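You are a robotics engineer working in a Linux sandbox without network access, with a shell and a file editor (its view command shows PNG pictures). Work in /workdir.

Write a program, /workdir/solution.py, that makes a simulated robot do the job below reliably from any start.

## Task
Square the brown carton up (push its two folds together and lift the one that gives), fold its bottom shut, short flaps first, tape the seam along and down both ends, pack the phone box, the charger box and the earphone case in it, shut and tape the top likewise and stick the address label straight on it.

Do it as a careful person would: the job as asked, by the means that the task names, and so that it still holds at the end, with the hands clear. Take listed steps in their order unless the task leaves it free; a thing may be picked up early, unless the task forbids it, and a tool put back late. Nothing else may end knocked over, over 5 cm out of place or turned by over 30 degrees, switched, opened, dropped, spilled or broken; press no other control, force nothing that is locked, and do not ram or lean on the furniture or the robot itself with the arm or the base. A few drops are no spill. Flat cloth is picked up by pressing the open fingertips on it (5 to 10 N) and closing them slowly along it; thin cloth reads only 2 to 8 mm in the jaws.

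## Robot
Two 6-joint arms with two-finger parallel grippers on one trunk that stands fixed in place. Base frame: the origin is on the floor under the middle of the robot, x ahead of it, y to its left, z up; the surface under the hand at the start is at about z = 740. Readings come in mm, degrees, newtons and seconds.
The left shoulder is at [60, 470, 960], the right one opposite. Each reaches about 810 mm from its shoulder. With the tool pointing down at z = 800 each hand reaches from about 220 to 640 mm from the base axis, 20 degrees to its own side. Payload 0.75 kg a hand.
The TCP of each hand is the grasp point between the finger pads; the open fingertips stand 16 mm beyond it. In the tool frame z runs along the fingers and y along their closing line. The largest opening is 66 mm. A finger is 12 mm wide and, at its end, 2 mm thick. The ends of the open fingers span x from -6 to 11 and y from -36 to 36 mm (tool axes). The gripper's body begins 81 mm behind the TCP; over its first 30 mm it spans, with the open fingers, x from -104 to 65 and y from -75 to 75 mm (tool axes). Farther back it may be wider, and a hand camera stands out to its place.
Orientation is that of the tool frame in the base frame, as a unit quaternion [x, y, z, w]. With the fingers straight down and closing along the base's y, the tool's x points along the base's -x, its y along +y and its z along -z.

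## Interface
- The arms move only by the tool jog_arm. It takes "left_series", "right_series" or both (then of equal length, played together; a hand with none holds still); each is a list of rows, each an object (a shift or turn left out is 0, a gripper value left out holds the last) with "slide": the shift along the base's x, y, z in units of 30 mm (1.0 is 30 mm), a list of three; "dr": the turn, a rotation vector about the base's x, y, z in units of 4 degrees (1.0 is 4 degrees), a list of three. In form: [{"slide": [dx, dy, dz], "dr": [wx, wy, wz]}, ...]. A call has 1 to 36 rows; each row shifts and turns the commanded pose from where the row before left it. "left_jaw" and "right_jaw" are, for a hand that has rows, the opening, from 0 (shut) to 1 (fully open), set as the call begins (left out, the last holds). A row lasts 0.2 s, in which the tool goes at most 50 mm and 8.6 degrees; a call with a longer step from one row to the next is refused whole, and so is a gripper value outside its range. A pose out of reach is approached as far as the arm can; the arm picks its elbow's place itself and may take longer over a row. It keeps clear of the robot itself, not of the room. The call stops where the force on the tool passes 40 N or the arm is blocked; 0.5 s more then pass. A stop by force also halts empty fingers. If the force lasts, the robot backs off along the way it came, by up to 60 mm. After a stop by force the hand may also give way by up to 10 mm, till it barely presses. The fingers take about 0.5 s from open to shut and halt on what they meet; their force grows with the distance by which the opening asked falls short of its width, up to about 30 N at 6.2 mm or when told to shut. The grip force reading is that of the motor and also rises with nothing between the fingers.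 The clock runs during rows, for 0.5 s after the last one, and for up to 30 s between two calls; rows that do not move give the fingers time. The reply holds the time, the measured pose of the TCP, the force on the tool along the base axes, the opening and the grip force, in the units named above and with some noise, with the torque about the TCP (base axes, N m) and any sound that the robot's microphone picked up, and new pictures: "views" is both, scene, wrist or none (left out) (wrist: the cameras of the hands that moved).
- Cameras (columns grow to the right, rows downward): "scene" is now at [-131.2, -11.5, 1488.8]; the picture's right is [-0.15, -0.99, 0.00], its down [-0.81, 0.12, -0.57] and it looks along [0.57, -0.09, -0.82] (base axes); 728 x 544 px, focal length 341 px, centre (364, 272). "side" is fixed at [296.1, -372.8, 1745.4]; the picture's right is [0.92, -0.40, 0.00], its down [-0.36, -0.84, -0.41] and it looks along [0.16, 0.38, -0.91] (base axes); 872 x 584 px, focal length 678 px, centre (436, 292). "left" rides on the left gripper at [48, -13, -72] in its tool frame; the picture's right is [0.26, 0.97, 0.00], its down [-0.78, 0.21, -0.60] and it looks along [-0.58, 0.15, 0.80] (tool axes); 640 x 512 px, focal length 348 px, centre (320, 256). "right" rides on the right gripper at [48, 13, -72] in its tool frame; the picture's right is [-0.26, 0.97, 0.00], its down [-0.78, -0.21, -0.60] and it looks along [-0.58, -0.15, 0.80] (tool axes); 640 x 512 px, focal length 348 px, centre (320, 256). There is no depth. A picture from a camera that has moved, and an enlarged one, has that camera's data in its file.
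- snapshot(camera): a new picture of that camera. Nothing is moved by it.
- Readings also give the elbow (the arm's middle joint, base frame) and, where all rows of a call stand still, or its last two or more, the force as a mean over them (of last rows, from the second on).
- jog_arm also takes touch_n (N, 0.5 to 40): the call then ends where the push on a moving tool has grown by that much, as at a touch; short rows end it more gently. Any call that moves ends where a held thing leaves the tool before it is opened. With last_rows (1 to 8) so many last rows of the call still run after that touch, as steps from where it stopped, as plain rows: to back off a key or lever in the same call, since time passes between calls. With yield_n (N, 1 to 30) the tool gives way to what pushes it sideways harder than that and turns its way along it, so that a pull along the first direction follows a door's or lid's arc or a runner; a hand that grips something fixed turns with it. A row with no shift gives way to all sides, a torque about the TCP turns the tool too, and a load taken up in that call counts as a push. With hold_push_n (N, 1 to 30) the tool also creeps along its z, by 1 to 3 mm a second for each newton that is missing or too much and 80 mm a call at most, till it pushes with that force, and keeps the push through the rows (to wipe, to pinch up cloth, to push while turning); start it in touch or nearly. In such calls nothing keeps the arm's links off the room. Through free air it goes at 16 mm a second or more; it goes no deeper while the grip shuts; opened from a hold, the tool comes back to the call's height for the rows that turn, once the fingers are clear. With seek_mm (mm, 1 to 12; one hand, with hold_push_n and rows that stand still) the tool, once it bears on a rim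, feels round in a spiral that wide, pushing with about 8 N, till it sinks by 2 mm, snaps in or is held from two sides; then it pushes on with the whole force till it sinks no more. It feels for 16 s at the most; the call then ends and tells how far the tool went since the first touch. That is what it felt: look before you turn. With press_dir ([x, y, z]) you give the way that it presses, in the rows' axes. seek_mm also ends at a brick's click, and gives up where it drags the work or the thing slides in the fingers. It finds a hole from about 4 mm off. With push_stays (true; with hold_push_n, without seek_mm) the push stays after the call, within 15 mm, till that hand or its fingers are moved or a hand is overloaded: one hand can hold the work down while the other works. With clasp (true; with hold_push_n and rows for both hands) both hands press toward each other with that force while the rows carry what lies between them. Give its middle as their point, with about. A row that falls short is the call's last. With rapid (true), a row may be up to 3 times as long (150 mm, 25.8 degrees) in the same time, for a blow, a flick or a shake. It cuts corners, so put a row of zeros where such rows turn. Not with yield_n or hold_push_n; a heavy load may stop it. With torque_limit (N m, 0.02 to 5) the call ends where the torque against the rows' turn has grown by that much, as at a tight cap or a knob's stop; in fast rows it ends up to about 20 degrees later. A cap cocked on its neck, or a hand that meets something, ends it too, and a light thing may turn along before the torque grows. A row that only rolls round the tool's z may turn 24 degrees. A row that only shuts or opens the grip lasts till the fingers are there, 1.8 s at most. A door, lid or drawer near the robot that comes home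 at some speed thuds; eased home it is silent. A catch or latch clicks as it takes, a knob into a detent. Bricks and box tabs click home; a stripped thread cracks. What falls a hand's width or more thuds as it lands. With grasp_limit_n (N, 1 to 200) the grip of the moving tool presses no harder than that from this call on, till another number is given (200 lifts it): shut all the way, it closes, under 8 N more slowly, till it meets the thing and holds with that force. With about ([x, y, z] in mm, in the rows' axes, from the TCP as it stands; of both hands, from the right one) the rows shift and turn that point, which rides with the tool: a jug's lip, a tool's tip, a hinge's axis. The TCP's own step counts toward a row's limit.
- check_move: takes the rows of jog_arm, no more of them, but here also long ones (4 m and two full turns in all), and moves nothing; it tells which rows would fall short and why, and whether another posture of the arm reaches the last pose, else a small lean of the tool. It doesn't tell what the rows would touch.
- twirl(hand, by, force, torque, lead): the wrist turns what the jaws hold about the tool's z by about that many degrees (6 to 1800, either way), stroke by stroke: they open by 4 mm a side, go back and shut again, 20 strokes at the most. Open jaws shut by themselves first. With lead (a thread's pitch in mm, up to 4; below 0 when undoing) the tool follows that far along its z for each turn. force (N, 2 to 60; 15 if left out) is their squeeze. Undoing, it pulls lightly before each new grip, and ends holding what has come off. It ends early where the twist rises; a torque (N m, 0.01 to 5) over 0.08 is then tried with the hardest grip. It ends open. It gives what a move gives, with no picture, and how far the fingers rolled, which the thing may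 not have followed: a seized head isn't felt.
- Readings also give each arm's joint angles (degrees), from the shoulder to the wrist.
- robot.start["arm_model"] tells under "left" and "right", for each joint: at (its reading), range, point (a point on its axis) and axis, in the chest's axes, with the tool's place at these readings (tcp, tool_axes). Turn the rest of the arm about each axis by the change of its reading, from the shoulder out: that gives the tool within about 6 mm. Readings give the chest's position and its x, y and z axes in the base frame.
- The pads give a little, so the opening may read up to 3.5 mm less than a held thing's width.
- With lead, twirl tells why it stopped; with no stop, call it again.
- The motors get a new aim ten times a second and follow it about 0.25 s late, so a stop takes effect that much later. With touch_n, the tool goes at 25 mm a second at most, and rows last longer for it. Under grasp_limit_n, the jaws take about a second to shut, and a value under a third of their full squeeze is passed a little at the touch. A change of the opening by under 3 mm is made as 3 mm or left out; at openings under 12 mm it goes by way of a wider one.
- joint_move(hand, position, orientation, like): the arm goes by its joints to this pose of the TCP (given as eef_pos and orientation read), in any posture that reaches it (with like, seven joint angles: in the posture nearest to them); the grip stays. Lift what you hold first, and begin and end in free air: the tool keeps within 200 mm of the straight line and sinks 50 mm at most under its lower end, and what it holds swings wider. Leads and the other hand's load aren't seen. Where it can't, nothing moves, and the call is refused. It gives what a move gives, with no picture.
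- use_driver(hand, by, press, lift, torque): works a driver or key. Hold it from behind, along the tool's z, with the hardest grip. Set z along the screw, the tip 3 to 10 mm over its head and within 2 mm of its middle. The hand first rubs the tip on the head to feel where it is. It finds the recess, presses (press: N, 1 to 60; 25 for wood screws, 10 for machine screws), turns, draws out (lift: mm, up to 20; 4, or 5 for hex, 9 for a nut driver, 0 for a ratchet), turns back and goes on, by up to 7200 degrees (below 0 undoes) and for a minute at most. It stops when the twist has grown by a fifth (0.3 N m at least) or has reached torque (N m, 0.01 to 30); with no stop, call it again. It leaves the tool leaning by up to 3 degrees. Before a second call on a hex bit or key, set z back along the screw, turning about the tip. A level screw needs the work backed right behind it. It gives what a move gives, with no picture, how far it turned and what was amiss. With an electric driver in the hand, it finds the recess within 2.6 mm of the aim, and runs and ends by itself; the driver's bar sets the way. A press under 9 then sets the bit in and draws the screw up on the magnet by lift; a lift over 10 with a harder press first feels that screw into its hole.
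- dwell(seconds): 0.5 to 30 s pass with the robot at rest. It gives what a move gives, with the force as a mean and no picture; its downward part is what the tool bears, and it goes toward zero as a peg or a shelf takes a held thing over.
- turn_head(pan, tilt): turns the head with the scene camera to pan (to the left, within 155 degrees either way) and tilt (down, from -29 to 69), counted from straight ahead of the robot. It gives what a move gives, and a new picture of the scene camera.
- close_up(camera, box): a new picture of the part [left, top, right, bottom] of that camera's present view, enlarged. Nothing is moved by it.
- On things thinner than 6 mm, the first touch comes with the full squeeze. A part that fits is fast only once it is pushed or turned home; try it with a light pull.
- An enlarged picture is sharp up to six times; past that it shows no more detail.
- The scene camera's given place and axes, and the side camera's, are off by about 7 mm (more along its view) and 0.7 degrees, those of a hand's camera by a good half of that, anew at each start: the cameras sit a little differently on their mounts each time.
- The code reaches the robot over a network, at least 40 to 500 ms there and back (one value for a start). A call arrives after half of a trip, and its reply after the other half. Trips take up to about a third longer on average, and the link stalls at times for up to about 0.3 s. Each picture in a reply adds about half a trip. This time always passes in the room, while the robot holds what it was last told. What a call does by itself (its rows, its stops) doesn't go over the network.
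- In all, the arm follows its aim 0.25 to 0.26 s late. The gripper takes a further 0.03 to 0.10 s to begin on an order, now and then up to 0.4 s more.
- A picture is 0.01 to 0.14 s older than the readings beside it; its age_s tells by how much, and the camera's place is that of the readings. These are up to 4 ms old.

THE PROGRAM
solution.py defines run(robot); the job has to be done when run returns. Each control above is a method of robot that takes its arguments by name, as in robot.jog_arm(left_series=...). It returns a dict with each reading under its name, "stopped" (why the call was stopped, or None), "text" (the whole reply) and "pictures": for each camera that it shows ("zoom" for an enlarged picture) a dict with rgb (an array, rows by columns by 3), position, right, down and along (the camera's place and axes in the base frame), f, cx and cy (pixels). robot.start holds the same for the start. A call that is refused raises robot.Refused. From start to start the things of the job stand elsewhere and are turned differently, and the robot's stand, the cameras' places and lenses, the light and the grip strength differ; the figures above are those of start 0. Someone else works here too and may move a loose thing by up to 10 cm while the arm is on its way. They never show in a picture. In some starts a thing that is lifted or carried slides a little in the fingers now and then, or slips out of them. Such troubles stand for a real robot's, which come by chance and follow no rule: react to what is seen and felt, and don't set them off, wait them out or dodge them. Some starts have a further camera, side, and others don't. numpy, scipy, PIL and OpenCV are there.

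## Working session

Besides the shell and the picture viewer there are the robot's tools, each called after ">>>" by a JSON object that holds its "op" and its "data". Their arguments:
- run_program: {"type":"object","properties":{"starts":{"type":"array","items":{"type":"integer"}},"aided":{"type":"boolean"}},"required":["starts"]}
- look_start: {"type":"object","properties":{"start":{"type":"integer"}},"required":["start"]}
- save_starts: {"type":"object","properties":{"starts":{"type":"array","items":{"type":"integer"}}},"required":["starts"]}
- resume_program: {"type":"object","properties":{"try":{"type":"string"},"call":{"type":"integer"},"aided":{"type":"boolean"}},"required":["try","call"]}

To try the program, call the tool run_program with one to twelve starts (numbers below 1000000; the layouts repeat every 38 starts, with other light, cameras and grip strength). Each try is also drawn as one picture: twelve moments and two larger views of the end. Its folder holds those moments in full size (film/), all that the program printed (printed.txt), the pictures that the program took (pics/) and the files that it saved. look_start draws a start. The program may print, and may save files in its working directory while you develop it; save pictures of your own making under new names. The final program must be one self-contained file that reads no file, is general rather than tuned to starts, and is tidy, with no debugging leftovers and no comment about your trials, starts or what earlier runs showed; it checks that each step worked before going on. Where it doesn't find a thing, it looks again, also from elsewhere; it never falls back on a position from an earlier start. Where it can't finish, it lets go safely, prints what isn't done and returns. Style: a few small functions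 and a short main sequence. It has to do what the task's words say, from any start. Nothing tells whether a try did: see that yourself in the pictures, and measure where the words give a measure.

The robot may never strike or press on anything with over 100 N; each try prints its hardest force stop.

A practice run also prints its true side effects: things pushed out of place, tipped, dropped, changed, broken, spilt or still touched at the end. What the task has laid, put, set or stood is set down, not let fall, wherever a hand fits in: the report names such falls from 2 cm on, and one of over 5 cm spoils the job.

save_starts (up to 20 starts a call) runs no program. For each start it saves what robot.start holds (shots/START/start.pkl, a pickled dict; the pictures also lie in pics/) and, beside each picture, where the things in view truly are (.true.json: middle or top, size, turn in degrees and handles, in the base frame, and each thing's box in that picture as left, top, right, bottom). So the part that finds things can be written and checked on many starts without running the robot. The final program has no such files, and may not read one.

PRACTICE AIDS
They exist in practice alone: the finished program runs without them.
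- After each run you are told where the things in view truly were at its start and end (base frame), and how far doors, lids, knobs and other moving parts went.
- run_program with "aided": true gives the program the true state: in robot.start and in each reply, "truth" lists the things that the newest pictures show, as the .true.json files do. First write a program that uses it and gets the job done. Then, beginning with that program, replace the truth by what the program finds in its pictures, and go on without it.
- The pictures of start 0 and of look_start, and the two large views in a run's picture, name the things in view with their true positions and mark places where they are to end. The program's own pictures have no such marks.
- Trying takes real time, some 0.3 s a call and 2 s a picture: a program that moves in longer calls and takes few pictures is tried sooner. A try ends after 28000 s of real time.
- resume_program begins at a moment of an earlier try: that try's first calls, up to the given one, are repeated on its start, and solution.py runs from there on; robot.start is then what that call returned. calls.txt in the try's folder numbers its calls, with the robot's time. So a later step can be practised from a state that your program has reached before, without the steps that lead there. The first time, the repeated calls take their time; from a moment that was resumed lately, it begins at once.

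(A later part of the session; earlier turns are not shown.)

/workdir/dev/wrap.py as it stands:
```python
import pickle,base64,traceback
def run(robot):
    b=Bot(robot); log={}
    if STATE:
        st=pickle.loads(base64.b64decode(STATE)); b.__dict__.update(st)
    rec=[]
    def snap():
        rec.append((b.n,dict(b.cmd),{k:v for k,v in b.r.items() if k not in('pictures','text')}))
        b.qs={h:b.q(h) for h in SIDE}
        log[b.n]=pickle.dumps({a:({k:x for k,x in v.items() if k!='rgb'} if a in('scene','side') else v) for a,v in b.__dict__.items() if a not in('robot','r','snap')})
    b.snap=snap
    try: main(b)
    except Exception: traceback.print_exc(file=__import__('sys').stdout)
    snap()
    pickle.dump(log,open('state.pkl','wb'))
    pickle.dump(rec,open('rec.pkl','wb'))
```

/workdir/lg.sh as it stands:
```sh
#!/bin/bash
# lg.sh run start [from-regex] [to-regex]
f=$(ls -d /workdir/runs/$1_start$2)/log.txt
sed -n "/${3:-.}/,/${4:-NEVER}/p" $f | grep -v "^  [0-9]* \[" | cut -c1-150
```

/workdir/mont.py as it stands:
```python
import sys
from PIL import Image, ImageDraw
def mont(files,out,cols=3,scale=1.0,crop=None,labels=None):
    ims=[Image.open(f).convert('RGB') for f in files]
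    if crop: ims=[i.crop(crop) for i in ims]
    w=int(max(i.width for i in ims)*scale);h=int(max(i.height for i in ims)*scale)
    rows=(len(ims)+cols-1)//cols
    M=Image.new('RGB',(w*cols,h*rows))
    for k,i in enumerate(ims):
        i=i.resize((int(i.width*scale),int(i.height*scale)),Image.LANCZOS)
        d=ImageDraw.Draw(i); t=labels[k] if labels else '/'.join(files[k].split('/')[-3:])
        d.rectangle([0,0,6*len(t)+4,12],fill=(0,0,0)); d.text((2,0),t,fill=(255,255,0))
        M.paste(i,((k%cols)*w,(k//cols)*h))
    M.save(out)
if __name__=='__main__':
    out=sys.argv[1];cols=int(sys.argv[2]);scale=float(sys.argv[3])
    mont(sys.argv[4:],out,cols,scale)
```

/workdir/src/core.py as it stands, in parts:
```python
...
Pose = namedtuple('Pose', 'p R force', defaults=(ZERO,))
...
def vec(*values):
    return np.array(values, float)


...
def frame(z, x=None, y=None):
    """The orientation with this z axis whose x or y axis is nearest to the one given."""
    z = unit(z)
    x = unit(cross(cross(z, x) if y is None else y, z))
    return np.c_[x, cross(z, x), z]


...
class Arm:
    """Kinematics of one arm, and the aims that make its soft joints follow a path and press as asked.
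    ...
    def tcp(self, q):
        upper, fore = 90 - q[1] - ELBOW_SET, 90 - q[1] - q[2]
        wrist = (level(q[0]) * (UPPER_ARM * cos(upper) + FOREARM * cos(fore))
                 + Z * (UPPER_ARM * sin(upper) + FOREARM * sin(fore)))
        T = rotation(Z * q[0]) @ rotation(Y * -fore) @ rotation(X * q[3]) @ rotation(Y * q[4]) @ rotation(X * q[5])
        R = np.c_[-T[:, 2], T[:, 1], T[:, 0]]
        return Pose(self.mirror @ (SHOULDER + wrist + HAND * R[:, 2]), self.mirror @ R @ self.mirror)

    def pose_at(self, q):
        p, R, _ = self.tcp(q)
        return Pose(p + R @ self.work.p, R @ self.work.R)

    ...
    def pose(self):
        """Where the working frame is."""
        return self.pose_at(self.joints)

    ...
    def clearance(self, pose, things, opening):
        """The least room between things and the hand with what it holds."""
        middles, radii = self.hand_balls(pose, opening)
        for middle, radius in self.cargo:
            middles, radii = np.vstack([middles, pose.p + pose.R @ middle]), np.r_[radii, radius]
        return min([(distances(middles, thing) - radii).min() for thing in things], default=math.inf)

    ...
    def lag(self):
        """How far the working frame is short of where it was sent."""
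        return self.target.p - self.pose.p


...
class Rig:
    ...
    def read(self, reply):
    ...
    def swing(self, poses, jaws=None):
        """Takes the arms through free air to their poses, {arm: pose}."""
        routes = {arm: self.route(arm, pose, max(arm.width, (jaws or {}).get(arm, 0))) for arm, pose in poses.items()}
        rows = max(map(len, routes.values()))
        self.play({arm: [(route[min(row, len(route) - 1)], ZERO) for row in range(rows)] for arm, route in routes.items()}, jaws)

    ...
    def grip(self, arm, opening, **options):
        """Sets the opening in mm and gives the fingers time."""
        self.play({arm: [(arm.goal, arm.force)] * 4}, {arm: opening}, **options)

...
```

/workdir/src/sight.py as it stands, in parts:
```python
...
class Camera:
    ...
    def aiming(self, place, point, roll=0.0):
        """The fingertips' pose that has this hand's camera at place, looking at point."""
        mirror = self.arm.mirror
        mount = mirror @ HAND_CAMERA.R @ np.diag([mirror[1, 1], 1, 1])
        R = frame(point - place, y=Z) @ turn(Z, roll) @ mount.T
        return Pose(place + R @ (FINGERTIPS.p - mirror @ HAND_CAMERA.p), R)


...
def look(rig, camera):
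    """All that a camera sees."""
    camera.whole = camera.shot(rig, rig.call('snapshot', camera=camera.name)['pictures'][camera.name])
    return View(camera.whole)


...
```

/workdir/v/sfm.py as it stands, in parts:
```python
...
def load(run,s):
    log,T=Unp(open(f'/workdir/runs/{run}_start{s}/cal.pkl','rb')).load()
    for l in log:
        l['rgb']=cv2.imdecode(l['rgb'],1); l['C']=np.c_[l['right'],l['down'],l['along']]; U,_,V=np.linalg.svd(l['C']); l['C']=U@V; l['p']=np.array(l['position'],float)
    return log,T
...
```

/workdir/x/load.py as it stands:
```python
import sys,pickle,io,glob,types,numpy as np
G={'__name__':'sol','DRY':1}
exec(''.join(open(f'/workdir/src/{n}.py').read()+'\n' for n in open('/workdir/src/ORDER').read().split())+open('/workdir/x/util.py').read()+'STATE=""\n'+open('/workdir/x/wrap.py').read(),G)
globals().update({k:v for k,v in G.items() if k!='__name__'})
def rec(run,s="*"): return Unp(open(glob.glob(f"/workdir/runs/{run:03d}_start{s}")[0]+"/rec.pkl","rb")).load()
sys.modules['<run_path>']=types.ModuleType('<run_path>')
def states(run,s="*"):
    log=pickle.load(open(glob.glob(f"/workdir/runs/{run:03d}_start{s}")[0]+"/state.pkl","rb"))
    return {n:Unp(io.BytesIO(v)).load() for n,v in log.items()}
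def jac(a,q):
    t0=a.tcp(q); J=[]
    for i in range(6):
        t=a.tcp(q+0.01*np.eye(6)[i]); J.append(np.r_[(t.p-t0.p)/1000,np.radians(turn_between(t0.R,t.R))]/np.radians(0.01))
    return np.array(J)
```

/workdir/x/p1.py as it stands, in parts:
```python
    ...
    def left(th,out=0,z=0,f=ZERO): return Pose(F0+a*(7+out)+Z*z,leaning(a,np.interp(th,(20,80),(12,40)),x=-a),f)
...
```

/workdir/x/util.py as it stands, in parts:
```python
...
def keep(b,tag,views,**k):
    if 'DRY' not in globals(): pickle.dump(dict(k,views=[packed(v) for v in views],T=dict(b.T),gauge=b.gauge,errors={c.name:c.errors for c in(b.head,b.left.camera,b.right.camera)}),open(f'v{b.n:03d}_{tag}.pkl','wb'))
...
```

View /workdir/tmp/a.png

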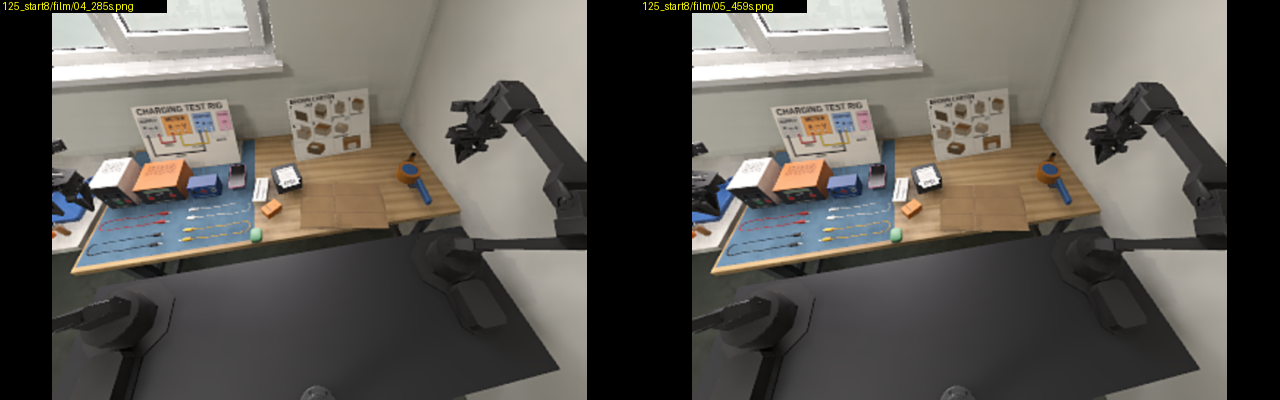

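```bash
cd /workdir; cat > tmp/d8.py <<'E'
exec(open('/workdir/x/load.py').read())
np.set_printoptions(precision=1,suppress=True,linewidth=200)
S=states(125,8); R=dict(rec(125,8))
L,Rr=Arm('left'),Arm('right')
for n in list(range(134,163))+list(range(305,315)):
    if n in R:
        out=[]
        for a,(goal,j,aim,f,way,leads) in zip((L,Rr),R[n]):
            out+= [a.name[0],a.pose_at(goal).p,'lag',a.pose_at(goal).p-a.pose_at(j).p,f]
        print(n,*out)
E
python3 tmp/d8.py
```

```text
134 l [ 280.  520. 1060.] lag [-5.2  0.4 -5. ] [0. 0. 0.] r [ 280. -520. 1060.] lag [-0.1 -1.4  4.3] [0. 0. 0.]
135 l [ 280.  520. 1060.] lag [-3.6  0.3 -4.3] [0. 0. 0.] r [ 520.3 -293.5  852. ] lag [-4.5 -1.9  0.6] [0. 0. 0.]
136 l [ 280.  520. 1060.] lag [-3.   0.4 -4.2] [0. 0. 0.] r [ 520.3 -293.5  764. ] lag [-0.9 -0.8  2.4] [0. 0. 0.]
137 l [ 280.  520. 1060.] lag [-3.   0.4 -4.2] [0. 0. 0.] r [ 520.3 -293.5  764. ] lag [ 0.5 -1.4  3.5] [0. 0. 0.]
138 l [ 280.  520. 1060.] lag [-3.   0.4 -4.2] [0. 0. 0.] r [ 520.3 -293.5  764. ] lag [1.7 0.6 3.8] [0. 0. 0.]
139 l [ 280.  520. 1060.] lag [-3.   0.4 -4.2] [0. 0. 0.] r [ 520.3 -293.5  764. ] lag [2.4 1.1 1.7] [0. 0. 0.]
140 l [ 280.  520. 1060.] lag [-3.   0.4 -4.2] [0. 0. 0.] r [ 520.3 -293.5  752. ] lag [ 0.3  1.8 -3. ] [ 0.  0. -4.]
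141 l [ 280.  520. 1060.] lag [-2.4  0.6 -3.6] [0. 0. 0.] r [ 375. -190.  752.] lag [-3.9  0.4 -2.6] [-1.3  0.9 -4. ]
142 l [ 280.  520. 1060.] lag [-2.3  0.2 -3.6] [0. 0. 0.] r [ 375. -190.  852.] lag [-1.2 -0.8 -0.8] [0. 0. 0.]
143 l [ 280.  520. 1060.] lag [-2.1  0.2 -4. ] [0. 0. 0.] r [ 280. -520. 1060.] lag [ 3.1 -1.7 -4.3] [0. 0. 0.]
144 l [ 280.  520. 1060.] lag [-2.1  0.2 -4. ] [0. 0. 0.] r [ 280. -520. 1060.] lag [ 3.1 -1.7 -4.3] [0. 0. 0.]
145 l [393.  -56.5 852. ] lag [-0.9  0.5 -1.7] [0. 0. 0.] r [ 430.8 -389.6  852. ] lag [-2.1  0.   1.8] [0. 0. 0.]
146 l [393.  -56.5 764. ] lag [-1.6  0.8 -1.4] [0. 0. 0.] r [ 430.8 -389.6  764. ] lag [-0.9 -0.1  2.1] [0. 0. 0.]
147 l [393.  -56.5 764. ] lag [ 0.4 -0.7  0.9] [0. 0. 0.] r [ 430.8 -389.6  764. ] lag [-0.6 -0.1 -0.2] [0. 0. 0.]
148 l [393.  -56.5 752. ] lag [ 2.2 -3.2  0.5] [ 0.  0. -4.] r [ 430.8 -389.6  752. ] lag [ 1.1  0.8 -1.6] [ 0.  0. -4.]
149 l [325. -30. 752.] lag [-5.9 -4.5 -0.4] [-1.5  0.5 -4. ] r [ 425. -350.  752.] lag [-6.4 12.7 -1.5] [-0.2  1.6 -4. ]
150 l [325. -30. 852.] lag [-1.8  4.  -2.4] [0. 0. 0.] r [ 425. -350.  852.] lag [-0.5 -0.2 -1.3] [0. 0. 0.]
151 l [ 280.  520. 1060.] lag [-0.6  0.2 -2.9] [0. 0. 0.] r [ 280. -520. 1060.] lag [ 4.1 -0.4 -1.7] [0. 0. 0.]
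152 l [ 280.  520. 1060.] lag [-0.6  0.2 -2.9] [0. 0. 0.] r [ 280. -520. 1060.] lag [ 4.1 -0.4 -1.7] [0. 0. 0.]
153 l [391.  -55.4 852. ] lag [-0.5  1.4  0.2] [0. 0. 0.] r [ 427.8 -388.7  852. ] lag [2.7 2.5 0.3] [0. 0. 0.]
154 l [391.  -55.4 764. ] lag [ 0.7 -0.4  2.2] [0. 0. 0.] r [ 427.8 -388.7  764. ] lag [1.3 0.5 0. ] [0. 0. 0.]
155 l [391.  -55.4 764. ] lag [0.1 1.4 0.9] [0. 0. 0.] r [ 427.8 -388.7  764. ] lag [ 1.4 -0.1  0.6] [0. 0. 0.]
156 l [391.  -55.4 764. ] lag [0.7 1.8 0.9] [0. 0. 0.] r [ 427.8 -388.7  764. ] lag [-1.   0.1 -0.2] [0. 0. 0.]
157 l [391.  -55.4 764. ] lag [-0.1  0.4 -0.6] [0. 0. 0.] r [ 427.8 -388.7  764. ] lag [-1.7 -0.1 -0.4] [0. 0. 0.]
158 l [391.  -55.4 752. ] lag [ 0.8 -2.1 -1.2] [ 0.  0. -4.] r [ 427.8 -388.7  752. ] lag [-0.5  1.2 -1.1] [ 0.  0. -4.]
159 l [325. -30. 752.] lag [-8.3 -8.9  1.1] [-1.5  0.5 -4. ] r [ 425. -350.  752.] lag [-5.  12.2 -0.3] [-0.1  1.6 -4. ]
160 l [325. -30. 852.] lag [-0.6  1.5 -4.7] [0. 0. 0.] r [ 425. -350.  852.] lag [-1.4 -1.8  0.3] [0. 0. 0.]
161 l [ 280.  520. 1060.] lag [ 1.7  0.3 -1.9] [0. 0. 0.] r [ 280. -520. 1060.] lag [ 3.2 -2.5 -2.9] [0. 0. 0.]
162 l [ 280.  520. 1060.] lag [ 1.7  0.3 -1.9] [0. 0. 0.] r [ 280. -520. 1060.] lag [ 3.2 -2.5 -2.9] [0. 0. 0.]
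305 l [ 280.  520. 1060.] lag [-1.   0.2  1.4] [0. 0. 0.] r [ 280. -520. 1060.] lag [ 5.2  0.5 -0.2] [0. 0. 0.]
306 l [365.5 -49.6 852. ] lag [ 6.   2.9 -0.4] [0. 0. 0.] r [ 416.3 -381.   852. ] lag [-0.7  6.9 -2.8] [0. 0. 0.]
307 l [365.5 -49.6 764. ] lag [ 1.7  4.2 -5. ] [0. 0. 0.] r [ 416.3 -381.   764. ] lag [-2.3  3.9 -3.7] [0. 0. 0.]
308 l [365.5 -49.6 764. ] lag [0.2 0.4 3.8] [0. 0. 0.] r [ 416.3 -381.   764. ] lag [-0.2  0.9  1.5] [0. 0. 0.]
309 l [365.5 -49.6 764. ] lag [-0.8  1.3 -4.3] [0. 0. 0.] r [ 416.3 -381.   764. ] lag [-0.2 -1.5 -0.9] [0. 0. 0.]
310 l [365.5 -49.6 764. ] lag [-1.   1.1 -5.2] [0. 0. 0.] r [ 416.3 -381.   764. ] lag [ 2.7 -0.3  2.6] [0. 0. 0.]
311 l [365.5 -49.6 752. ] lag [-0.3 -2.4 -0.9] [ 0.  0. -4.] r [ 416.3 -381.   752. ] lag [1.2 0.7 0.7] [ 0.  0. -4.]
312 l [325. -30. 752.] lag [-0.4  0.3 -3.4] [-1.5  0.7 -4. ] r [ 425. -350.  752.] lag [-3.3  4.4  0.6] [ 0.4  1.5 -4. ]
313 l [325. -30. 852.] lag [-1.3 -0.9  1.3] [0. 0. 0.] r [ 425. -350.  852.] lag [ 1.6  1.3 -0.8] [0. 0. 0.]
314 l [ 280.  520. 1060.] lag [ 5.   0.7 -2.1] [0. 0. 0.] r [ 280. -520. 1060.] lag [ 5.6  4.8 -1.4] [0. 0. 0.]
```

```bash
cd /workdir; cat > tmp/d8.py <<'E'
exec(open('/workdir/x/load.py').read())
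np.set_printoptions(precision=1,suppress=True,linewidth=200)
S=states(125,8); R=dict(rec(125,8))
for n in range(557,580):
    if n in S:
        s=S[n]; a=s['left']; sc=s['scene']
        T=s['T']; c=T['brown carton']
        print(n,a.pose.p,a.pose.R[:,2]*100,'lag',a.lag(),'clr',round(a.clearance(a.pose,[sc.carton],a.width)),'carton',c['centre'],c['yaw'],'chg',T['charger box']['centre'], vec(*s['r']['left_wrist_force']),a.width)
print(S[560]['scene'].goods,S[560]['scene'].carton,S[560]['scene'].label)
E
python3 tmp/d8.py; sed -n '557,580p' runs/125_start8/calls.txt | tr '\n' ';'
```

```text
557 [ 277.4  521.8 1062.6] [   0.5    1.8 -100. ] lag [ 2.6 -1.8 -2.6] clr 442 carton [322.0, -141.0, 790.0] 136.0 chg [435.0, 87.0, 757.0] [6.5 1.8 3.4] 66.0
558 [ 277.4  521.8 1062.6] [   0.5    1.8 -100. ] lag [ 2.6 -1.8 -2.6] clr 442 carton [322.0, -141.0, 790.0] 136.0 chg [435.0, 87.0, 757.0] [6.5 1.8 3.4] 66.0
559 [406.  125.1 851.4] [ 14.2 -45.9 -87.7] lag [ 2.9 -2.   4.6] clr 24 carton [322.0, -141.0, 790.0] 136.0 chg [435.0, 87.0, 757.0] [-7.2  5.2  1.2] 66.0
560 [406.  125.1 851.4] [ 14.2 -45.9 -87.7] lag [ 2.9 -2.   4.6] clr 24 carton [322.0, -141.0, 790.0] 136.0 chg [435.0, 87.0, 757.0] [-7.2  5.2  1.2] 66.0
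561 [432.7  89.7 802.1] [ 14.7 -45.3 -87.9] lag [ 3.2 -2.6  3.9] clr 9 carton [322.0, -141.0, 790.0] 136.0 chg [435.0, 87.0, 757.0] [-7.2  6.5  2.9] 66.0
562 [437.   86.7 806.7] [ 15.8 -46.9 -86.9] lag [-1.1  0.3 -0.7] clr 8 carton [323.0, -141.0, 790.0] 135.0 chg [435.0, 87.0, 757.0] [-0.2 -1.  -5.4] 66.0
563 [437.   86.7 806.7] [ 15.8 -46.9 -86.9] lag [-1.1  0.3 -0.7] clr 8 carton [323.0, -141.0, 790.0] 135.0 chg [435.0, 87.0, 757.0] [-0.2 -1.  -5.4] 66.0
564 [446.4  91.6 788.8] [ 17.5 -47.6 -86.2] lag [-10.6  -4.1  -7.8] clr 12 carton [322.0, -152.0, 790.0] 137.0 chg [435.0, 87.0, 757.0] [4.  0.1 9.8] 66.0
565 [433.4  88.8 775.8] [ 14.9 -46.6 -87.2] lag [ 2.4 -1.4  5.2] clr 9 carton [335.0, -177.0, 790.0] 145.0 chg [435.0, 87.0, 757.0] [ 1.6 -2.3  2.8] 66.0
566 [435.5  87.4 779.8] [ 14.6 -46.2 -87.5] lag [0.2 0.  1.2] clr 10 carton [335.0, -177.0, 790.0] 145.0 chg [435.0, 87.0, 757.0] [ 0.  -0.6 -6.7] 66.0
567 [436.6  85.4 761.7] [ 15.1 -47.1 -86.9] lag [-0.8  2.1  1.3] clr 8 carton [335.0, -177.0, 790.0] 145.0 chg [435.0, 87.0, 757.0] [-3.2  1.8  3.9] 66.0
568 [437.   85.3 756.5] [ 15.4 -47.2 -86.8] lag [-1.2  2.2 -0.5] clr 8 carton [335.0, -177.0, 790.0] 145.0 chg [435.0, 87.0, 757.0] [-2.5  2.4  4. ] 66.0
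569 [438.4  86.5 755.3] [ 16.  -46.7 -87. ] lag [-2.6  0.9  0.7] clr 8 carton [335.0, -177.0, 790.0] 145.0 chg [436.0, 88.0, 757.0] [-4.3  2.9  5.4] 51.1
570 [434.7  86.8 807.8] [ 14.8 -46.5 -87.3] lag [ 1.1  0.6 -1.8] clr 10 carton [335.0, -177.0, 790.0] 145.0 chg [433.0, 90.0, 809.0] [ 1.2 -1.6 -7.7] 51.1
571 [433.   88.  960.2] [ 15.1 -46.8 -87.1] lag [ 2.8 -0.5 -0.2] clr 36 carton [335.0, -177.0, 790.0] 145.0 chg [432.0, 90.0, 962.0] [ 0.1 -1.1 -6.7] 51.1
572 [ 377.1 -103.7  962.1] [ 31.1 -43.1 -84.7] lag [ 0.1  0.9 -2.1] clr 20 carton [335.0, -177.0, 790.0] 145.0 chg [375.0, -102.0, 963.0] [-7.6 15.1 -4. ] 51.1
573 [ 377.7 -103.4  878.5] [ 29.  -38.3 -87.7] lag [-0.5  0.6 -2.7] clr -62 carton [335.0, -177.0, 790.0] 145.0 chg [376.0, -101.0, 880.0] [ 2.  -2.2  3.4] 51.1
574 [ 371.7 -105.7  875.2] [ 27.4 -38.7 -88.1] lag [5.4 2.9 0.5] clr -65 carton [335.0, -177.0, 790.0] 145.0 chg [369.0, -104.0, 877.0] [ 0.9 -2.6  3.3] 51.1
575 [ 371.9 -103.3  868.9] [ 27.3 -37.2 -88.7] lag [5.3 0.5 6.8] clr -72 carton [335.0, -177.0, 790.0] 145.0 chg [370.0, -101.0, 871.0] [-6.4  9.5  0.3] 51.1
576 [ 377.8 -102.5  875.3] [ 28.2 -38.2 -88. ] lag [-0.6 -0.4  0.4] clr -65 carton [335.0, -177.0, 790.0] 145.0 chg [375.0, -100.0, 877.0] [  7.6 -15.4  -3.5] 51.1
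577 [ 363.8 -136.9  796.9] [ 18.2 -54.2 -82.1] lag [ -2.6  13.5 -29. ] clr -104 carton [335.0, -177.0, 790.0] 145.0 chg [360.0, -133.0, 800.0] [-5.9  7.5 15.9] 51.1
578 [ 363.  -138.   793.7] [ 18.3 -54.6 -81.8] lag [ -1.9  14.6 -25.8] clr -103 carton [335.0, -177.0, 790.0] 145.0 chg [344.0, -146.0, 775.0] [ 2.  -7.6 16.2] 57.1
579 [ 380.7 -103.2  959.3] [ 31.3 -42.8 -84.8] lag [-3.5  0.4  0.7] clr 39 carton [333.0, -172.0, 790.0] 145.0 chg [337.0, -148.0, 771.0] [ 2.5 -7.2 -3.3] 57.8
{'charger box': Thing(centre=array([435.8,  87.1, 740. ]), along=array([ 0.6, -0.8,  0. ]), size=(75, 50, 34)), 'earphone case': Thing(centre=array([319.9, 153. , 740. ]), along=array([1., 0., 0.]), size=(58, 46, 24))} Thing(centre=array([374.3, -84.4, 740. ]), along=array([-0.7,  0.7,  0. ]), size=(228.0, 236.63467963073958, np.float64(175.64723570012177))) Thing(centre=array([558.1,   0.5, 740. ]), along=array([1. , 0.2, 0. ]), size=(114, 76, 75))
557 1341.5 s close_up;558 1344.0 s close_up;559 1349.5 s jog_arm;560 1349.7 s snapshot;561 1352.4 s jog_arm;562 1353.3 s jog_arm;563 1353.5 s snapshot;564 1355.7 s jog_arm;565 1356.5 s jog_arm;566 1357.5 s jog_arm;567 1358.7 s jog_arm;568 1359.8 s jog_arm;569 1361.7 s jog_arm;570 1363.2 s jog_arm;571 1365.3 s jog_arm;572 1368.0 s jog_arm;573 1369.9 s jog_arm;574 1370.8 s jog_arm;575 1371.8 s jog_arm;576 1372.7 s jog_arm;577 1376.4 s jog_arm;578 1377.9 s jog_arm;579 1382.2 s jog_arm;580 1386.9 s jog_arm;
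```

```bash
cd /workdir; ./lg.sh 125 28 | grep -v "box \[" | head -60; grep -l "held thing" runs/*/log.txt runs/*/printed.txt 2>/dev/null; ls runs | sed 's/.*start//' | sort -n | uniq -c | awk '{printf "%s:%s ",$2,$1}'
```

```text
== 0 calibrate the arms 0s
== 49 find the things 103s
gauge [-1 -2 0]
56 flat [368 -209] 103 33 e [-1 1] 0
== 56 square the carton up 103s
58 confirm char l True [1 1 0] 35
63 confirm char l True [1 1 0] 32
81 confirm earp r True [-1 0 -2] 40
84 confirm earp r True [0 0 -1] 44
110 flat [376 -178] 91 32 e [1 2] 1
136 tube [387 -111] 91 85 34 true 84
== 152 shut and tape its bottom 405s
  159 bent [52 -13 0 0] th 78 [369 -108] 136 4 r [0 2 -5] 4
  171 bent [25 -8 52 -8] th 81 [372 -105] 138 4 r [1 3 -6] 5
  182 level [92 -8 87 -1] th 87 [377 -97] 136 l [0 0 2] 11 r [0 0 0] 8
  186 deep [156 -8 151 -1] th 88 [377 -97] 136 l [0 1 1] 7 r [-1 2 -5] 14
  194 bent [96 -8 92 42] th 87 [370 -110] 136 3 l [2 -3 -7] 10
  206 bent [96 44 92 19] th 88 [372 -108] 137 4 l [0 -3 -3] 4
  216 before [96 20 92 19] th 88 [368 -107] 137 l [0 0 -1] 14 r [-1 0 -1] 8
  217 42 [95 40 92 35] th 87 [372 -107] 137 l [3 14 7] 9 r [0 -2 2] 14
  218 66 [95 65 92 68] th 87 [375 -104] 135 l [4 23 10] 11 r [0 -2 3] 14
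  219 90 [95 88 92 90] th 87 [376 -103] 135 l [1 0 1] 15 r [-1 2 -2] 9
  228 across [95 90 92 90] th 87 [372 -107] 135 l [0 1 1] 23 r [0 2 0] 9
233 confirm tape r True [-1 0 0] 40
  241 gripped r [457 -508 754] lag [-1 0 -1] [6 -2 -2] 22
TEXT 243 heard: thud
STOP 243 stopped in row 27 (right hand): the held thing left the tool; the commanded pose is now the measured one
Trouble: stopped in row 27 (right hand): the held thing left the tool; the commanded pose is now the measured one
RETRY 243 stopped in row 27 (right hand): the held thing left the tool move:326 < tape_seam:1799 < seal:1841
  243 at l [337 -62 921] lag [0 0 0] [0 0 4] 66 r [499 -289 960] lag [0 0 0] [1 -1 2] 0
  253 before [95 53 92 53] th 87 [372 -106] 135 l [0 -1 1] 13 r [0 1 -2] 4
  254 66 [95 66 92 65] th 87 [373 -105] 135 l [0 3 0] 5 r [-1 -3 2] 9
  255 78 [95 80 92 82] th 88 [373 -105] 135 l [-2 1 4] 6 r [-2 -2 2] 5
  256 90 [95 90 92 90] th 88 [373 -105] 135 l [-3 -2 1] 10 r [0 -1 -1] 11
  264 across [95 90 92 90] th 88 [371 -107] 135 l [-2 -1 1] 22 r [0 -2 0] 11
Trouble: the tape gun is nowhere to be seen
RETRY 272 the tape gun is nowhere to be seen make_sure:950 < find:958 < _find:2114 < take_gun:1633 < tape_seam:1796 < seal:1841
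  272 at l [331 -62 917] lag [2 -1 1] [0 0 22] 66 r [285 -524 1068] lag [-5 4 -8] [6 -2 4] 66
  282 before [95 53 92 53] th 87 [372 -106] 135 l [0 1 0] 3 r [1 1 0] 10
  283 66 [95 66 92 66] th 87 [373 -105] 135 l [0 3 1] 5 r [-1 -2 1] 9
  284 78 [95 79 92 82] th 87 [373 -105] 135 l [-2 2 5] 6 r [-1 -1 1] 8
  285 90 [95 90 92 90] th 87 [373 -105] 135 l [-1 1 1] 11 r [-3 -1 -1] 10
  294 across [95 90 92 90] th 87 [372 -106] 135 l [-1 4 1] 24 r [-1 -1 0] 9
Trouble: the tape gun is nowhere to be seen
RETRY 302 the tape gun is nowhere to be seen make_sure:950 < find:958 < _find:2114 < take_gun:1633 < tape_seam:1796 < seal:1841
  302 at l [334 -61 917] lag [-1 -3 1] [1 0 20] 66 r [284 -522 1067] lag [-4 2 -7] [6 -1 5] 66
FAIL 306 shut and tape its bottom
runs/125_start28/log.txt
runs/036_start25/printed.txt
runs/125_start28/printed.txt
0:16 1:1 2:2 3:1 4:13 6:2 8:4 9:1 12:2 13:2 15:2 17:1 19:7 22:2 25:91 28:3 34:1 35:2 37:1 
```

```bash
cd /workdir; ls runs/125_start28/pics | tail -5; python3 - <<'E'
import glob
from mont import mont
f=sorted(glob.glob('/workdir/runs/125_start28/pics/*.png'))
z=[x for x in f if 'zoom' in x][-2:]
mont(z+[x for x in f if 'right' in x][-1:]+[x for x in f if 'left' in x][-1:],'tmp/a.png',2,0.9)
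E
```

```text
341_zoom.png
342_zoom.json
342_zoom.png
344_right.json
344_right.png
```

View /workdir/tmp/a.png

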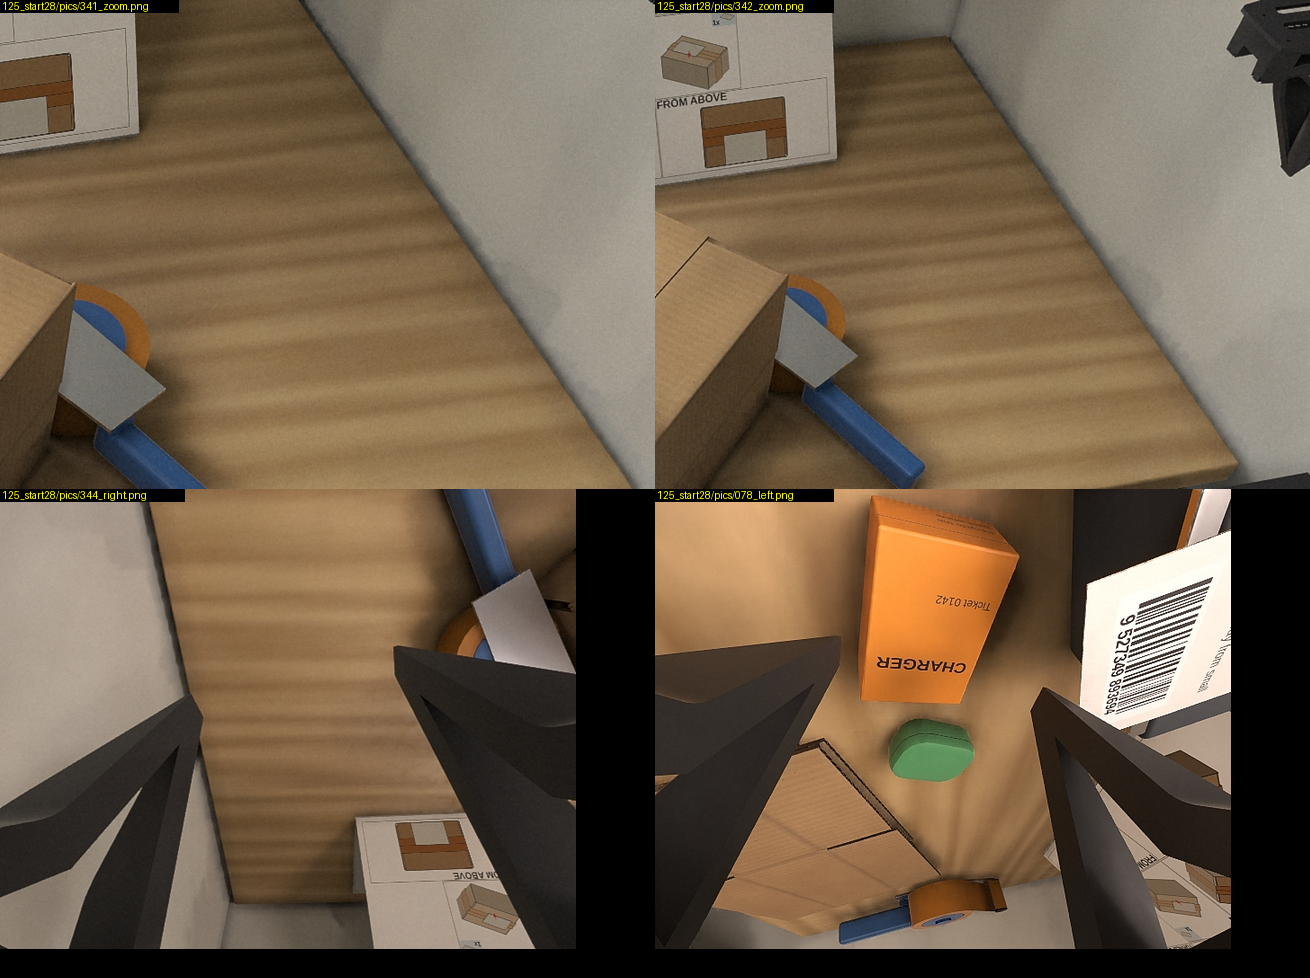

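```bash
cd /workdir; cat > tmp/d8.py <<'E'
exec(open('/workdir/x/load.py').read())
np.set_printoptions(precision=1,suppress=True,linewidth=200)
S=states(125,35); R=dict(rec(125,35))
for n in range(78,104):
    if n in S:
        s=S[n]; a=s['left']; sc=s['scene']
        T=s['T']; c=T['charger box']
        print(n,a.pose.p,a.pose.R[:,2]*100,a.pose.R[:,1]*100,'lag',a.lag(),'clr',round(a.clearance(a.pose,sc.feeder,a.width)),round(a.clearance(a.pose,[sc.carton],a.width)),'chg',c['centre'],c['yaw'], vec(*s['r']['left_wrist_force']),a.width)
print(S[80]['scene'].goods,S[80]['scene'].carton,S[80]['scene'].label)
print([ (k,v) for k,v in S[80]['T'].items() if 'label' in k])
E
python3 tmp/d8.py; python3 - <<'E'
import glob
from mont import mont
f=sorted(glob.glob('/workdir/runs/125_start35/pics/*left.png'))
mont(f[12:16],'tmp/a.png',2,0.8)
E
```

```text
78 [562.9  61.7 859.2] [  8.5 -64.  -76.4] [ 94.2 -19.8  27.1] lag [ 4.1  3.8 -0.4] clr 52 144 chg [555.0, 18.0, 757.0] -12.0 [-11.3   7.4   2.3] 65.9
79 [562.9  61.7 859.2] [  8.5 -64.  -76.4] [ 94.2 -19.8  27.1] lag [ 4.1  3.8 -0.4] clr 52 144 chg [555.0, 18.0, 757.0] -12.0 [-11.3   7.4   2.3] 65.9
80 [556.6  19.6 809.6] [  8.8 -64.3 -76.1] [ 94.2 -19.4  27.2] lag [ 1.4  2.2 -0.9] clr 26 80 chg [555.0, 18.0, 757.0] -12.0 [-11.8   9.2   2.9] 65.9
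81 [559.6  22.1 809.8] [  9.1 -64.6 -75.8] [ 94.2 -19.   27.5] lag [-1.6 -0.3 -1.1] clr 22 81 chg [555.0, 18.0, 757.0] -12.0 [-4.2  2.7  2.2] 65.9
82 [559.7  23.3 807. ] [  9.3 -64.7 -75.7] [ 94.1 -19.2  27.9] lag [-1.7 -1.5  1.7] clr 22 80 chg [555.0, 18.0, 757.0] -12.0 [ 9.4 -5.5 -2.4] 65.9
83 [557.8  23.  805.6] [  8.8 -64.5 -75.9] [ 94.2 -19.4  27.4] lag [ 0.3 -1.2  3.1] clr 22 78 chg [555.0, 18.0, 757.0] -12.0 [12.9 -8.  -4.5] 65.9
84 [557.8  23.  805.6] [  8.8 -64.5 -75.9] [ 94.2 -19.4  27.4] lag [ 0.3 -1.2  3.1] clr 22 78 chg [555.0, 18.0, 757.0] -12.0 [12.9 -8.  -4.5] 65.9
85 [558.8  21.6 787.2] [  9.1 -65.  -75.4] [ 94.  -19.4  28. ] lag [-1.   0.  -3.5] clr 11 64 chg [555.0, 18.0, 757.0] -12.0 [-10.6   7.5   3.8] 65.9
86 [558.5  21.1 784.2] [  8.3 -64.9 -75.7] [ 94.2 -19.5  27.1] lag [-0.6  0.5 -0.4] clr 9 61 chg [555.0, 18.0, 757.0] -12.0 [-13.7   8.7   4.7] 65.9
87 [556.4  13.8 776.5] [  8.4 -65.6 -75. ] [ 93.  -21.8  29.5] lag [  1.5   7.8 -10.8] clr 4 51 chg [555.0, 18.0, 757.0] -12.0 [-13.6   7.5  10.2] 65.4
88 [556.1  20.3 831. ] [  7.5 -64.9 -75.7] [ 94.  -20.7  27.1] lag [1.8 1.4 4.8] clr 36 98 chg [555.0, 18.0, 757.0] -12.0 [ 4.8 -3.3 -5.7] 65.9
89 [ 280.4  518.2 1059.5] [   0.7   -0.6 -100. ] [  1.3 100.   -0.6] lag [-0.4  1.8  0.5] clr 538 666 chg [555.0, 18.0, 757.0] -12.0 [5.1 0.6 3.2] 65.9
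90 [ 280.4  518.2 1059.5] [   0.7   -0.6 -100. ] [  1.3 100.   -0.6] lag [-0.4  1.8  0.5] clr 538 666 chg [555.0, 18.0, 757.0] -12.0 [5.1 0.6 3.2] 65.9
91 [565.2  64.7 856.9] [  7.1 -64.4 -76.2] [ 94.2 -20.8  26.4] lag [2.3 0.9 1.8] clr 49 144 chg [555.0, 18.0, 757.0] -12.0 [-11.2   6.4   2.4] 65.9
92 [565.2  64.7 856.9] [  7.1 -64.4 -76.2] [ 94.2 -20.8  26.4] lag [2.3 0.9 1.8] clr 49 144 chg [555.0, 18.0, 757.0] -12.0 [-11.2   6.4   2.4] 65.9
93 [557.3  21.2 808. ] [  8.2 -64.6 -75.9] [ 94.  -20.3  27.4] lag [0.6 0.2 0.7] clr 24 79 chg [555.0, 18.0, 757.0] -12.0 [-12.9   8.3   3.1] 65.9
94 [557.3  21.2 808. ] [  8.2 -64.6 -75.9] [ 94.  -20.3  27.4] lag [0.6 0.2 0.7] clr 24 79 chg [555.0, 18.0, 757.0] -12.0 [-12.9   8.3   3.1] 65.9
95 [557.2  21.8 782.9] [  8.3 -64.4 -76.1] [ 94.1 -20.1  27.3] lag [1.  1.5 0.9] clr 10 61 chg [555.0, 18.0, 757.0] -12.0 [-1.   0.1  3.7] 65.9
96 [556.2  21.  781.5] [  8.2 -65.  -75.6] [ 93.8 -20.6  27.9] lag [2.1 2.3 2.3] clr 10 60 chg [555.0, 18.0, 757.0] -12.0 [10.6 -7.6 -4.2] 65.9
97 [555.   22.1 782.1] [  7.4 -64.8 -75.8] [ 94.  -20.8  27. ] lag [3.2 1.2 1.7] clr 11 61 chg [555.0, 18.0, 757.0] -12.0 [ 3.9 -4.8 -5.7] 65.9
98 [554.8  22.6 781.6] [  7.3 -64.6 -76. ] [ 94.  -21.1  27. ] lag [3.5 0.7 2.1] clr 11 61 chg [555.0, 18.0, 757.0] -12.0 [ 3.8 -3.5 -4.1] 65.8
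99 [558.3  16.1 779.6] [  9.1 -66.1 -74.5] [ 93.2 -20.8  29.8] lag [ -0.1   7.2 -13.9] clr 5 55 chg [555.0, 18.0, 757.0] -12.0 [-14.2   7.5  11.7] 65.1
100 [563.4  26.7 833.8] [  9.1 -64.6 -75.8] [ 94.3 -18.9  27.4] lag [-5.2 -3.4  2. ] clr 32 104 chg [555.0, 18.0, 757.0] -12.0 [ 1.9 -1.5 -6.1] 65.9
101 [ 280.1  520.1 1061.3] [   2.2    0.1 -100. ] [  0.  100.    0.1] lag [-0.1 -0.1 -1.3] clr 540 668 chg [555.0, 18.0, 757.0] -12.0 [6.3 1.3 2.9] 65.9
102 [ 280.1  520.1 1061.3] [   2.2    0.1 -100. ] [  0.  100.    0.1] lag [-0.1 -0.1 -1.3] clr 540 668 chg [555.0, 18.0, 757.0] -12.0 [6.3 1.3 2.9] 65.9
103 [567.2  64.7 860. ] [  8.  -64.4 -76.1] [ 94.2 -19.9  26.8] lag [ 0.3  0.8 -1.2] clr 52 147 chg [555.0, 18.0, 757.0] -12.0 [-11.1   7.    1.6] 65.9
{'charger box': Thing(centre=array([558. ,  21.8, 740. ]), along=array([0.2, 1. , 0. ]), size=(75, 50, 34)), 'earphone case': Thing(centre=array([455.1, -13.3, 740. ]), along=array([1. , 0.2, 0. ]), size=(58, 46, 24)), 'phone box': Thing(centre=array([367.2, 120. , 740. ]), along=array([1., 0., 0.]), size=(140, 58, 34))} Thing(centre=array([ 538.5, -249.4,  740. ]), along=array([-0.3,  0.9,  0. ]), size=(370.0, 248.0, 12)) Thing(centre=array([655.5,  82. , 740. ]), along=array([0.9, 0.3, 0. ]), size=(114, 76, 75))
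[('address label', {'name': 'address label', 'centre': [653.0, 78.0, 815.0], 'size': [76.0, 114.0, 0.0], 'yaw': -72.0, 'tilt': 0, 'foot_top_z': [814.0, 816.0]}), ('label feeder', {'name': 'label feeder', 'centre': [677.0, 86.0, 777.0], 'size': [120.0, 118.0, 75.0], 'yaw': -72.0, 'tilt': 0, 'foot_top_z': [740.0, 815.0]})]
```

View /workdir/tmp/a.png

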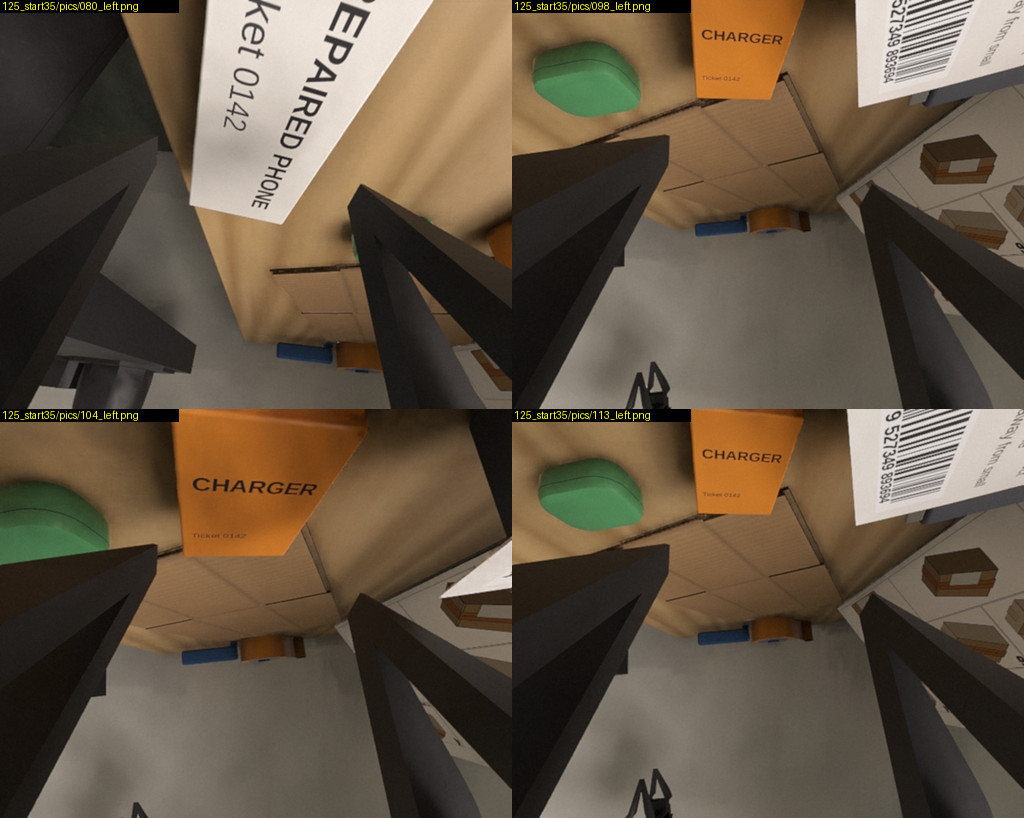

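```bash
cd /workdir; cat mk.py; cat > x/hs.py <<'E'
def main(b):
    L,R=b.arms
    P=vec(330,-20,1020)
    for k,(Rt,w) in enumerate([(frame(-Z,x=-Y),66),(frame(-Z,x=Y),66),(frame(-Z,x=-X),66),(frame(-Z,x=-Y),20)]):
        b.swing({L:Pose(P,Rt)},jaws={L:w}); b.grip(L,w)
        c=P+Z*75
        if k==0: b.swing({R:R.camera.aiming(c+vec(0,-300,0),c)},jaws={R:66})
        v=look(b,R.camera)
        keep(b,'hand',[v],args=(L.tcp(L.joints),L.width))
E
./mk.py 125_4:49 x/hs.py
```

```text
#!/usr/bin/env python3
# mk.py [run:call] experiment.py : all of src/ + x/util.py + experiment + harness
import sys,pickle,base64,glob,py_compile,os
os.chdir('/workdir'); a=sys.argv[1:]; st=''
if ':' in a[0]:
    r,c=a.pop(0).split(':'); r,_,s=r.partition('_'); d=glob.glob(f'runs/{int(r):03d}_start{s or "*"}')[0]
    log=pickle.load(open(d+'/state.pkl','rb')); c=int(c) if c else max(log)
    st=base64.b64encode(log[c]).decode(); print(d,c)
src=[f'src/{n}.py' for n in open('src/ORDER').read().split()]
open('solution.py','w').write(''.join(open(f).read()+'\n' for f in src+['x/util.py']+a)+f'STATE={st!r}\n'+open('x/wrap.py').read())
py_compile.compile('solution.py',doraise=True)
os.system('python3 dry.py')
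dry 25 Trouble('the left hand cannot reach [ 330.  -20. 1020.]') solve:202 < route:333 < swing:348 49
runs/125_start4 49
```

```bash
cd /workdir; sed -i 's/P=vec(330,-20,1020)/P=vec(280,110,960)/; s/vec(0,-300,0)/vec(0,-330,0)/' x/hs.py; ./mk.py 125_4:49 x/hs.py
```

```text
dry 25 ok 62
runs/125_start4 49
```

>>> {"op": "resume_program", "data": {"try": "125_start4", "call": 49, "aided": true}}

```text
start 4: the program ran to its end; ended at 114 s after 13 calls; force stops 0; side effects: none; picture: runs/126_start4/film.png
truly, at the start (base frame, mm): brown carton middle [435.0, -110.0, 742.0], turned -86.0 degrees; phone box middle [349.0, 200.0, 757.0], turned -137.0 degrees; brown carton inside top [393.0, -113.0, 818.0], turned -86.0 degrees; charger box middle [480.0, 216.0, 757.0], turned -115.0 degrees; earphone case middle [480.0, 74.0, 752.0], turned 12.0 degrees; address label middle [616.0, 122.0, 815.0], turned -87.0 degrees; brown carton left bottom flap middle [351.0, -81.0, 748.0], turned to 0.0 degrees (shut 90.0, open 0.0); white test lead middle [430.0, 389.0, 742.0]; brown carton front bottom flap middle [349.0, -116.0, 742.0], turned to 0.0 degrees (shut 90.0, open 0.0); yellow test lead middle [325.0, 386.0, 743.0]; brown carton left wall middle [433.0, -75.0, 748.0], turned to 2.0 degrees (shut 90.0, open 0.0); brown carton back bottom flap middle [360.0, -266.0, 751.0], turned to 0.0 degrees (shut 90.0, open 0.0); label feeder middle [642.0, 123.0, 777.0], turned -87.0 degrees; brown carton left top flap middle [515.0, -69.0, 748.0], turned to 0.0 degrees (shut 90.0, open 0.0); brown carton back wall middle [446.0, -259.0, 751.0], turned to 178.0 degrees (shut 90.0, open 0.0); brown carton front top flap middle [521.0, -103.0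, 742.0], turned to 0.0 degrees (shut 90.0, open 0.0)
truly, at the end (base frame, mm): brown carton middle [435.0, -110.0, 742.0], turned -86.0 degrees; phone box middle [349.0, 200.0, 757.0], turned -137.0 degrees; brown carton inside top [393.0, -113.0, 818.0], turned -86.0 degrees; charger box middle [480.0, 216.0, 757.0], turned -115.0 degrees; earphone case middle [480.0, 74.0, 752.0], turned 12.0 degrees; address label middle [616.0, 122.0, 815.0], turned -87.0 degrees; brown carton left bottom flap middle [351.0, -81.0, 748.0], turned to 0.0 degrees (shut 90.0, open 0.0); brown carton front bottom flap middle [349.0, -116.0, 742.0], turned to 0.0 degrees (shut 90.0, open 0.0); brown carton back bottom flap middle [360.0, -266.0, 751.0], turned to 0.0 degrees (shut 90.0, open 0.0); brown carton left wall middle [433.0, -75.0, 748.0], turned to 2.0 degrees (shut 90.0, open 0.0); brown carton back wall middle [446.0, -259.0, 751.0], turned to 178.0 degrees (shut 90.0, open 0.0); yellow test lead middle [325.0, 386.0, 743.0]; brown carton left top flap middle [515.0, -69.0, 748.0], turned to 0.0 degrees (shut 90.0, open 0.0); brown carton front top flap middle [521.0, -103.0, 742.0], turned to 0.0 degrees (shut 90.0, open 0.0); brown carton back top flap middle [532.0, -253.0, 751.0], turned to 0.0 degrees (shut 90.0, open 0.0); white test lead middle [430.0, 389.0, 742.0]
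truly, parts that move: brown carton left bottom flap turns from 90 (shut) to 0 (open) degrees: 0 at the start, 0 to 0 on the way, 0 at the end; brown carton front bottom flap turns from 90 (shut) to 0 (open) degrees: 0 at the start, 0 to 0 on the way, 0 at the end; brown carton left wall turns from 90 (shut) to 0 (open) degrees: 2 at the start, 2 to 2 on the way, 2 at the end; brown carton back bottom flap turns from 90 (shut) to 0 (open) degrees: 0 at the start, 0 to 0 on the way, 0 at the end; brown carton left top flap turns from 90 (shut) to 0 (open) degrees: 0 at the start, 0 to 0 on the way, 0 at the end; brown carton back wall turns from 90 (shut) to 0 (open) degrees: 178 at the start, 178 to 178 on the way, 178 at the end; brown carton front top flap turns from 90 (shut) to 0 (open) degrees: 0 at the start, 0 to 0 on the way, 0 at the end; brown carton back top flap turns from 90 (shut) to 0 (open) degrees: 0 at the start, 0 to 0 on the way, 0 at the end
```

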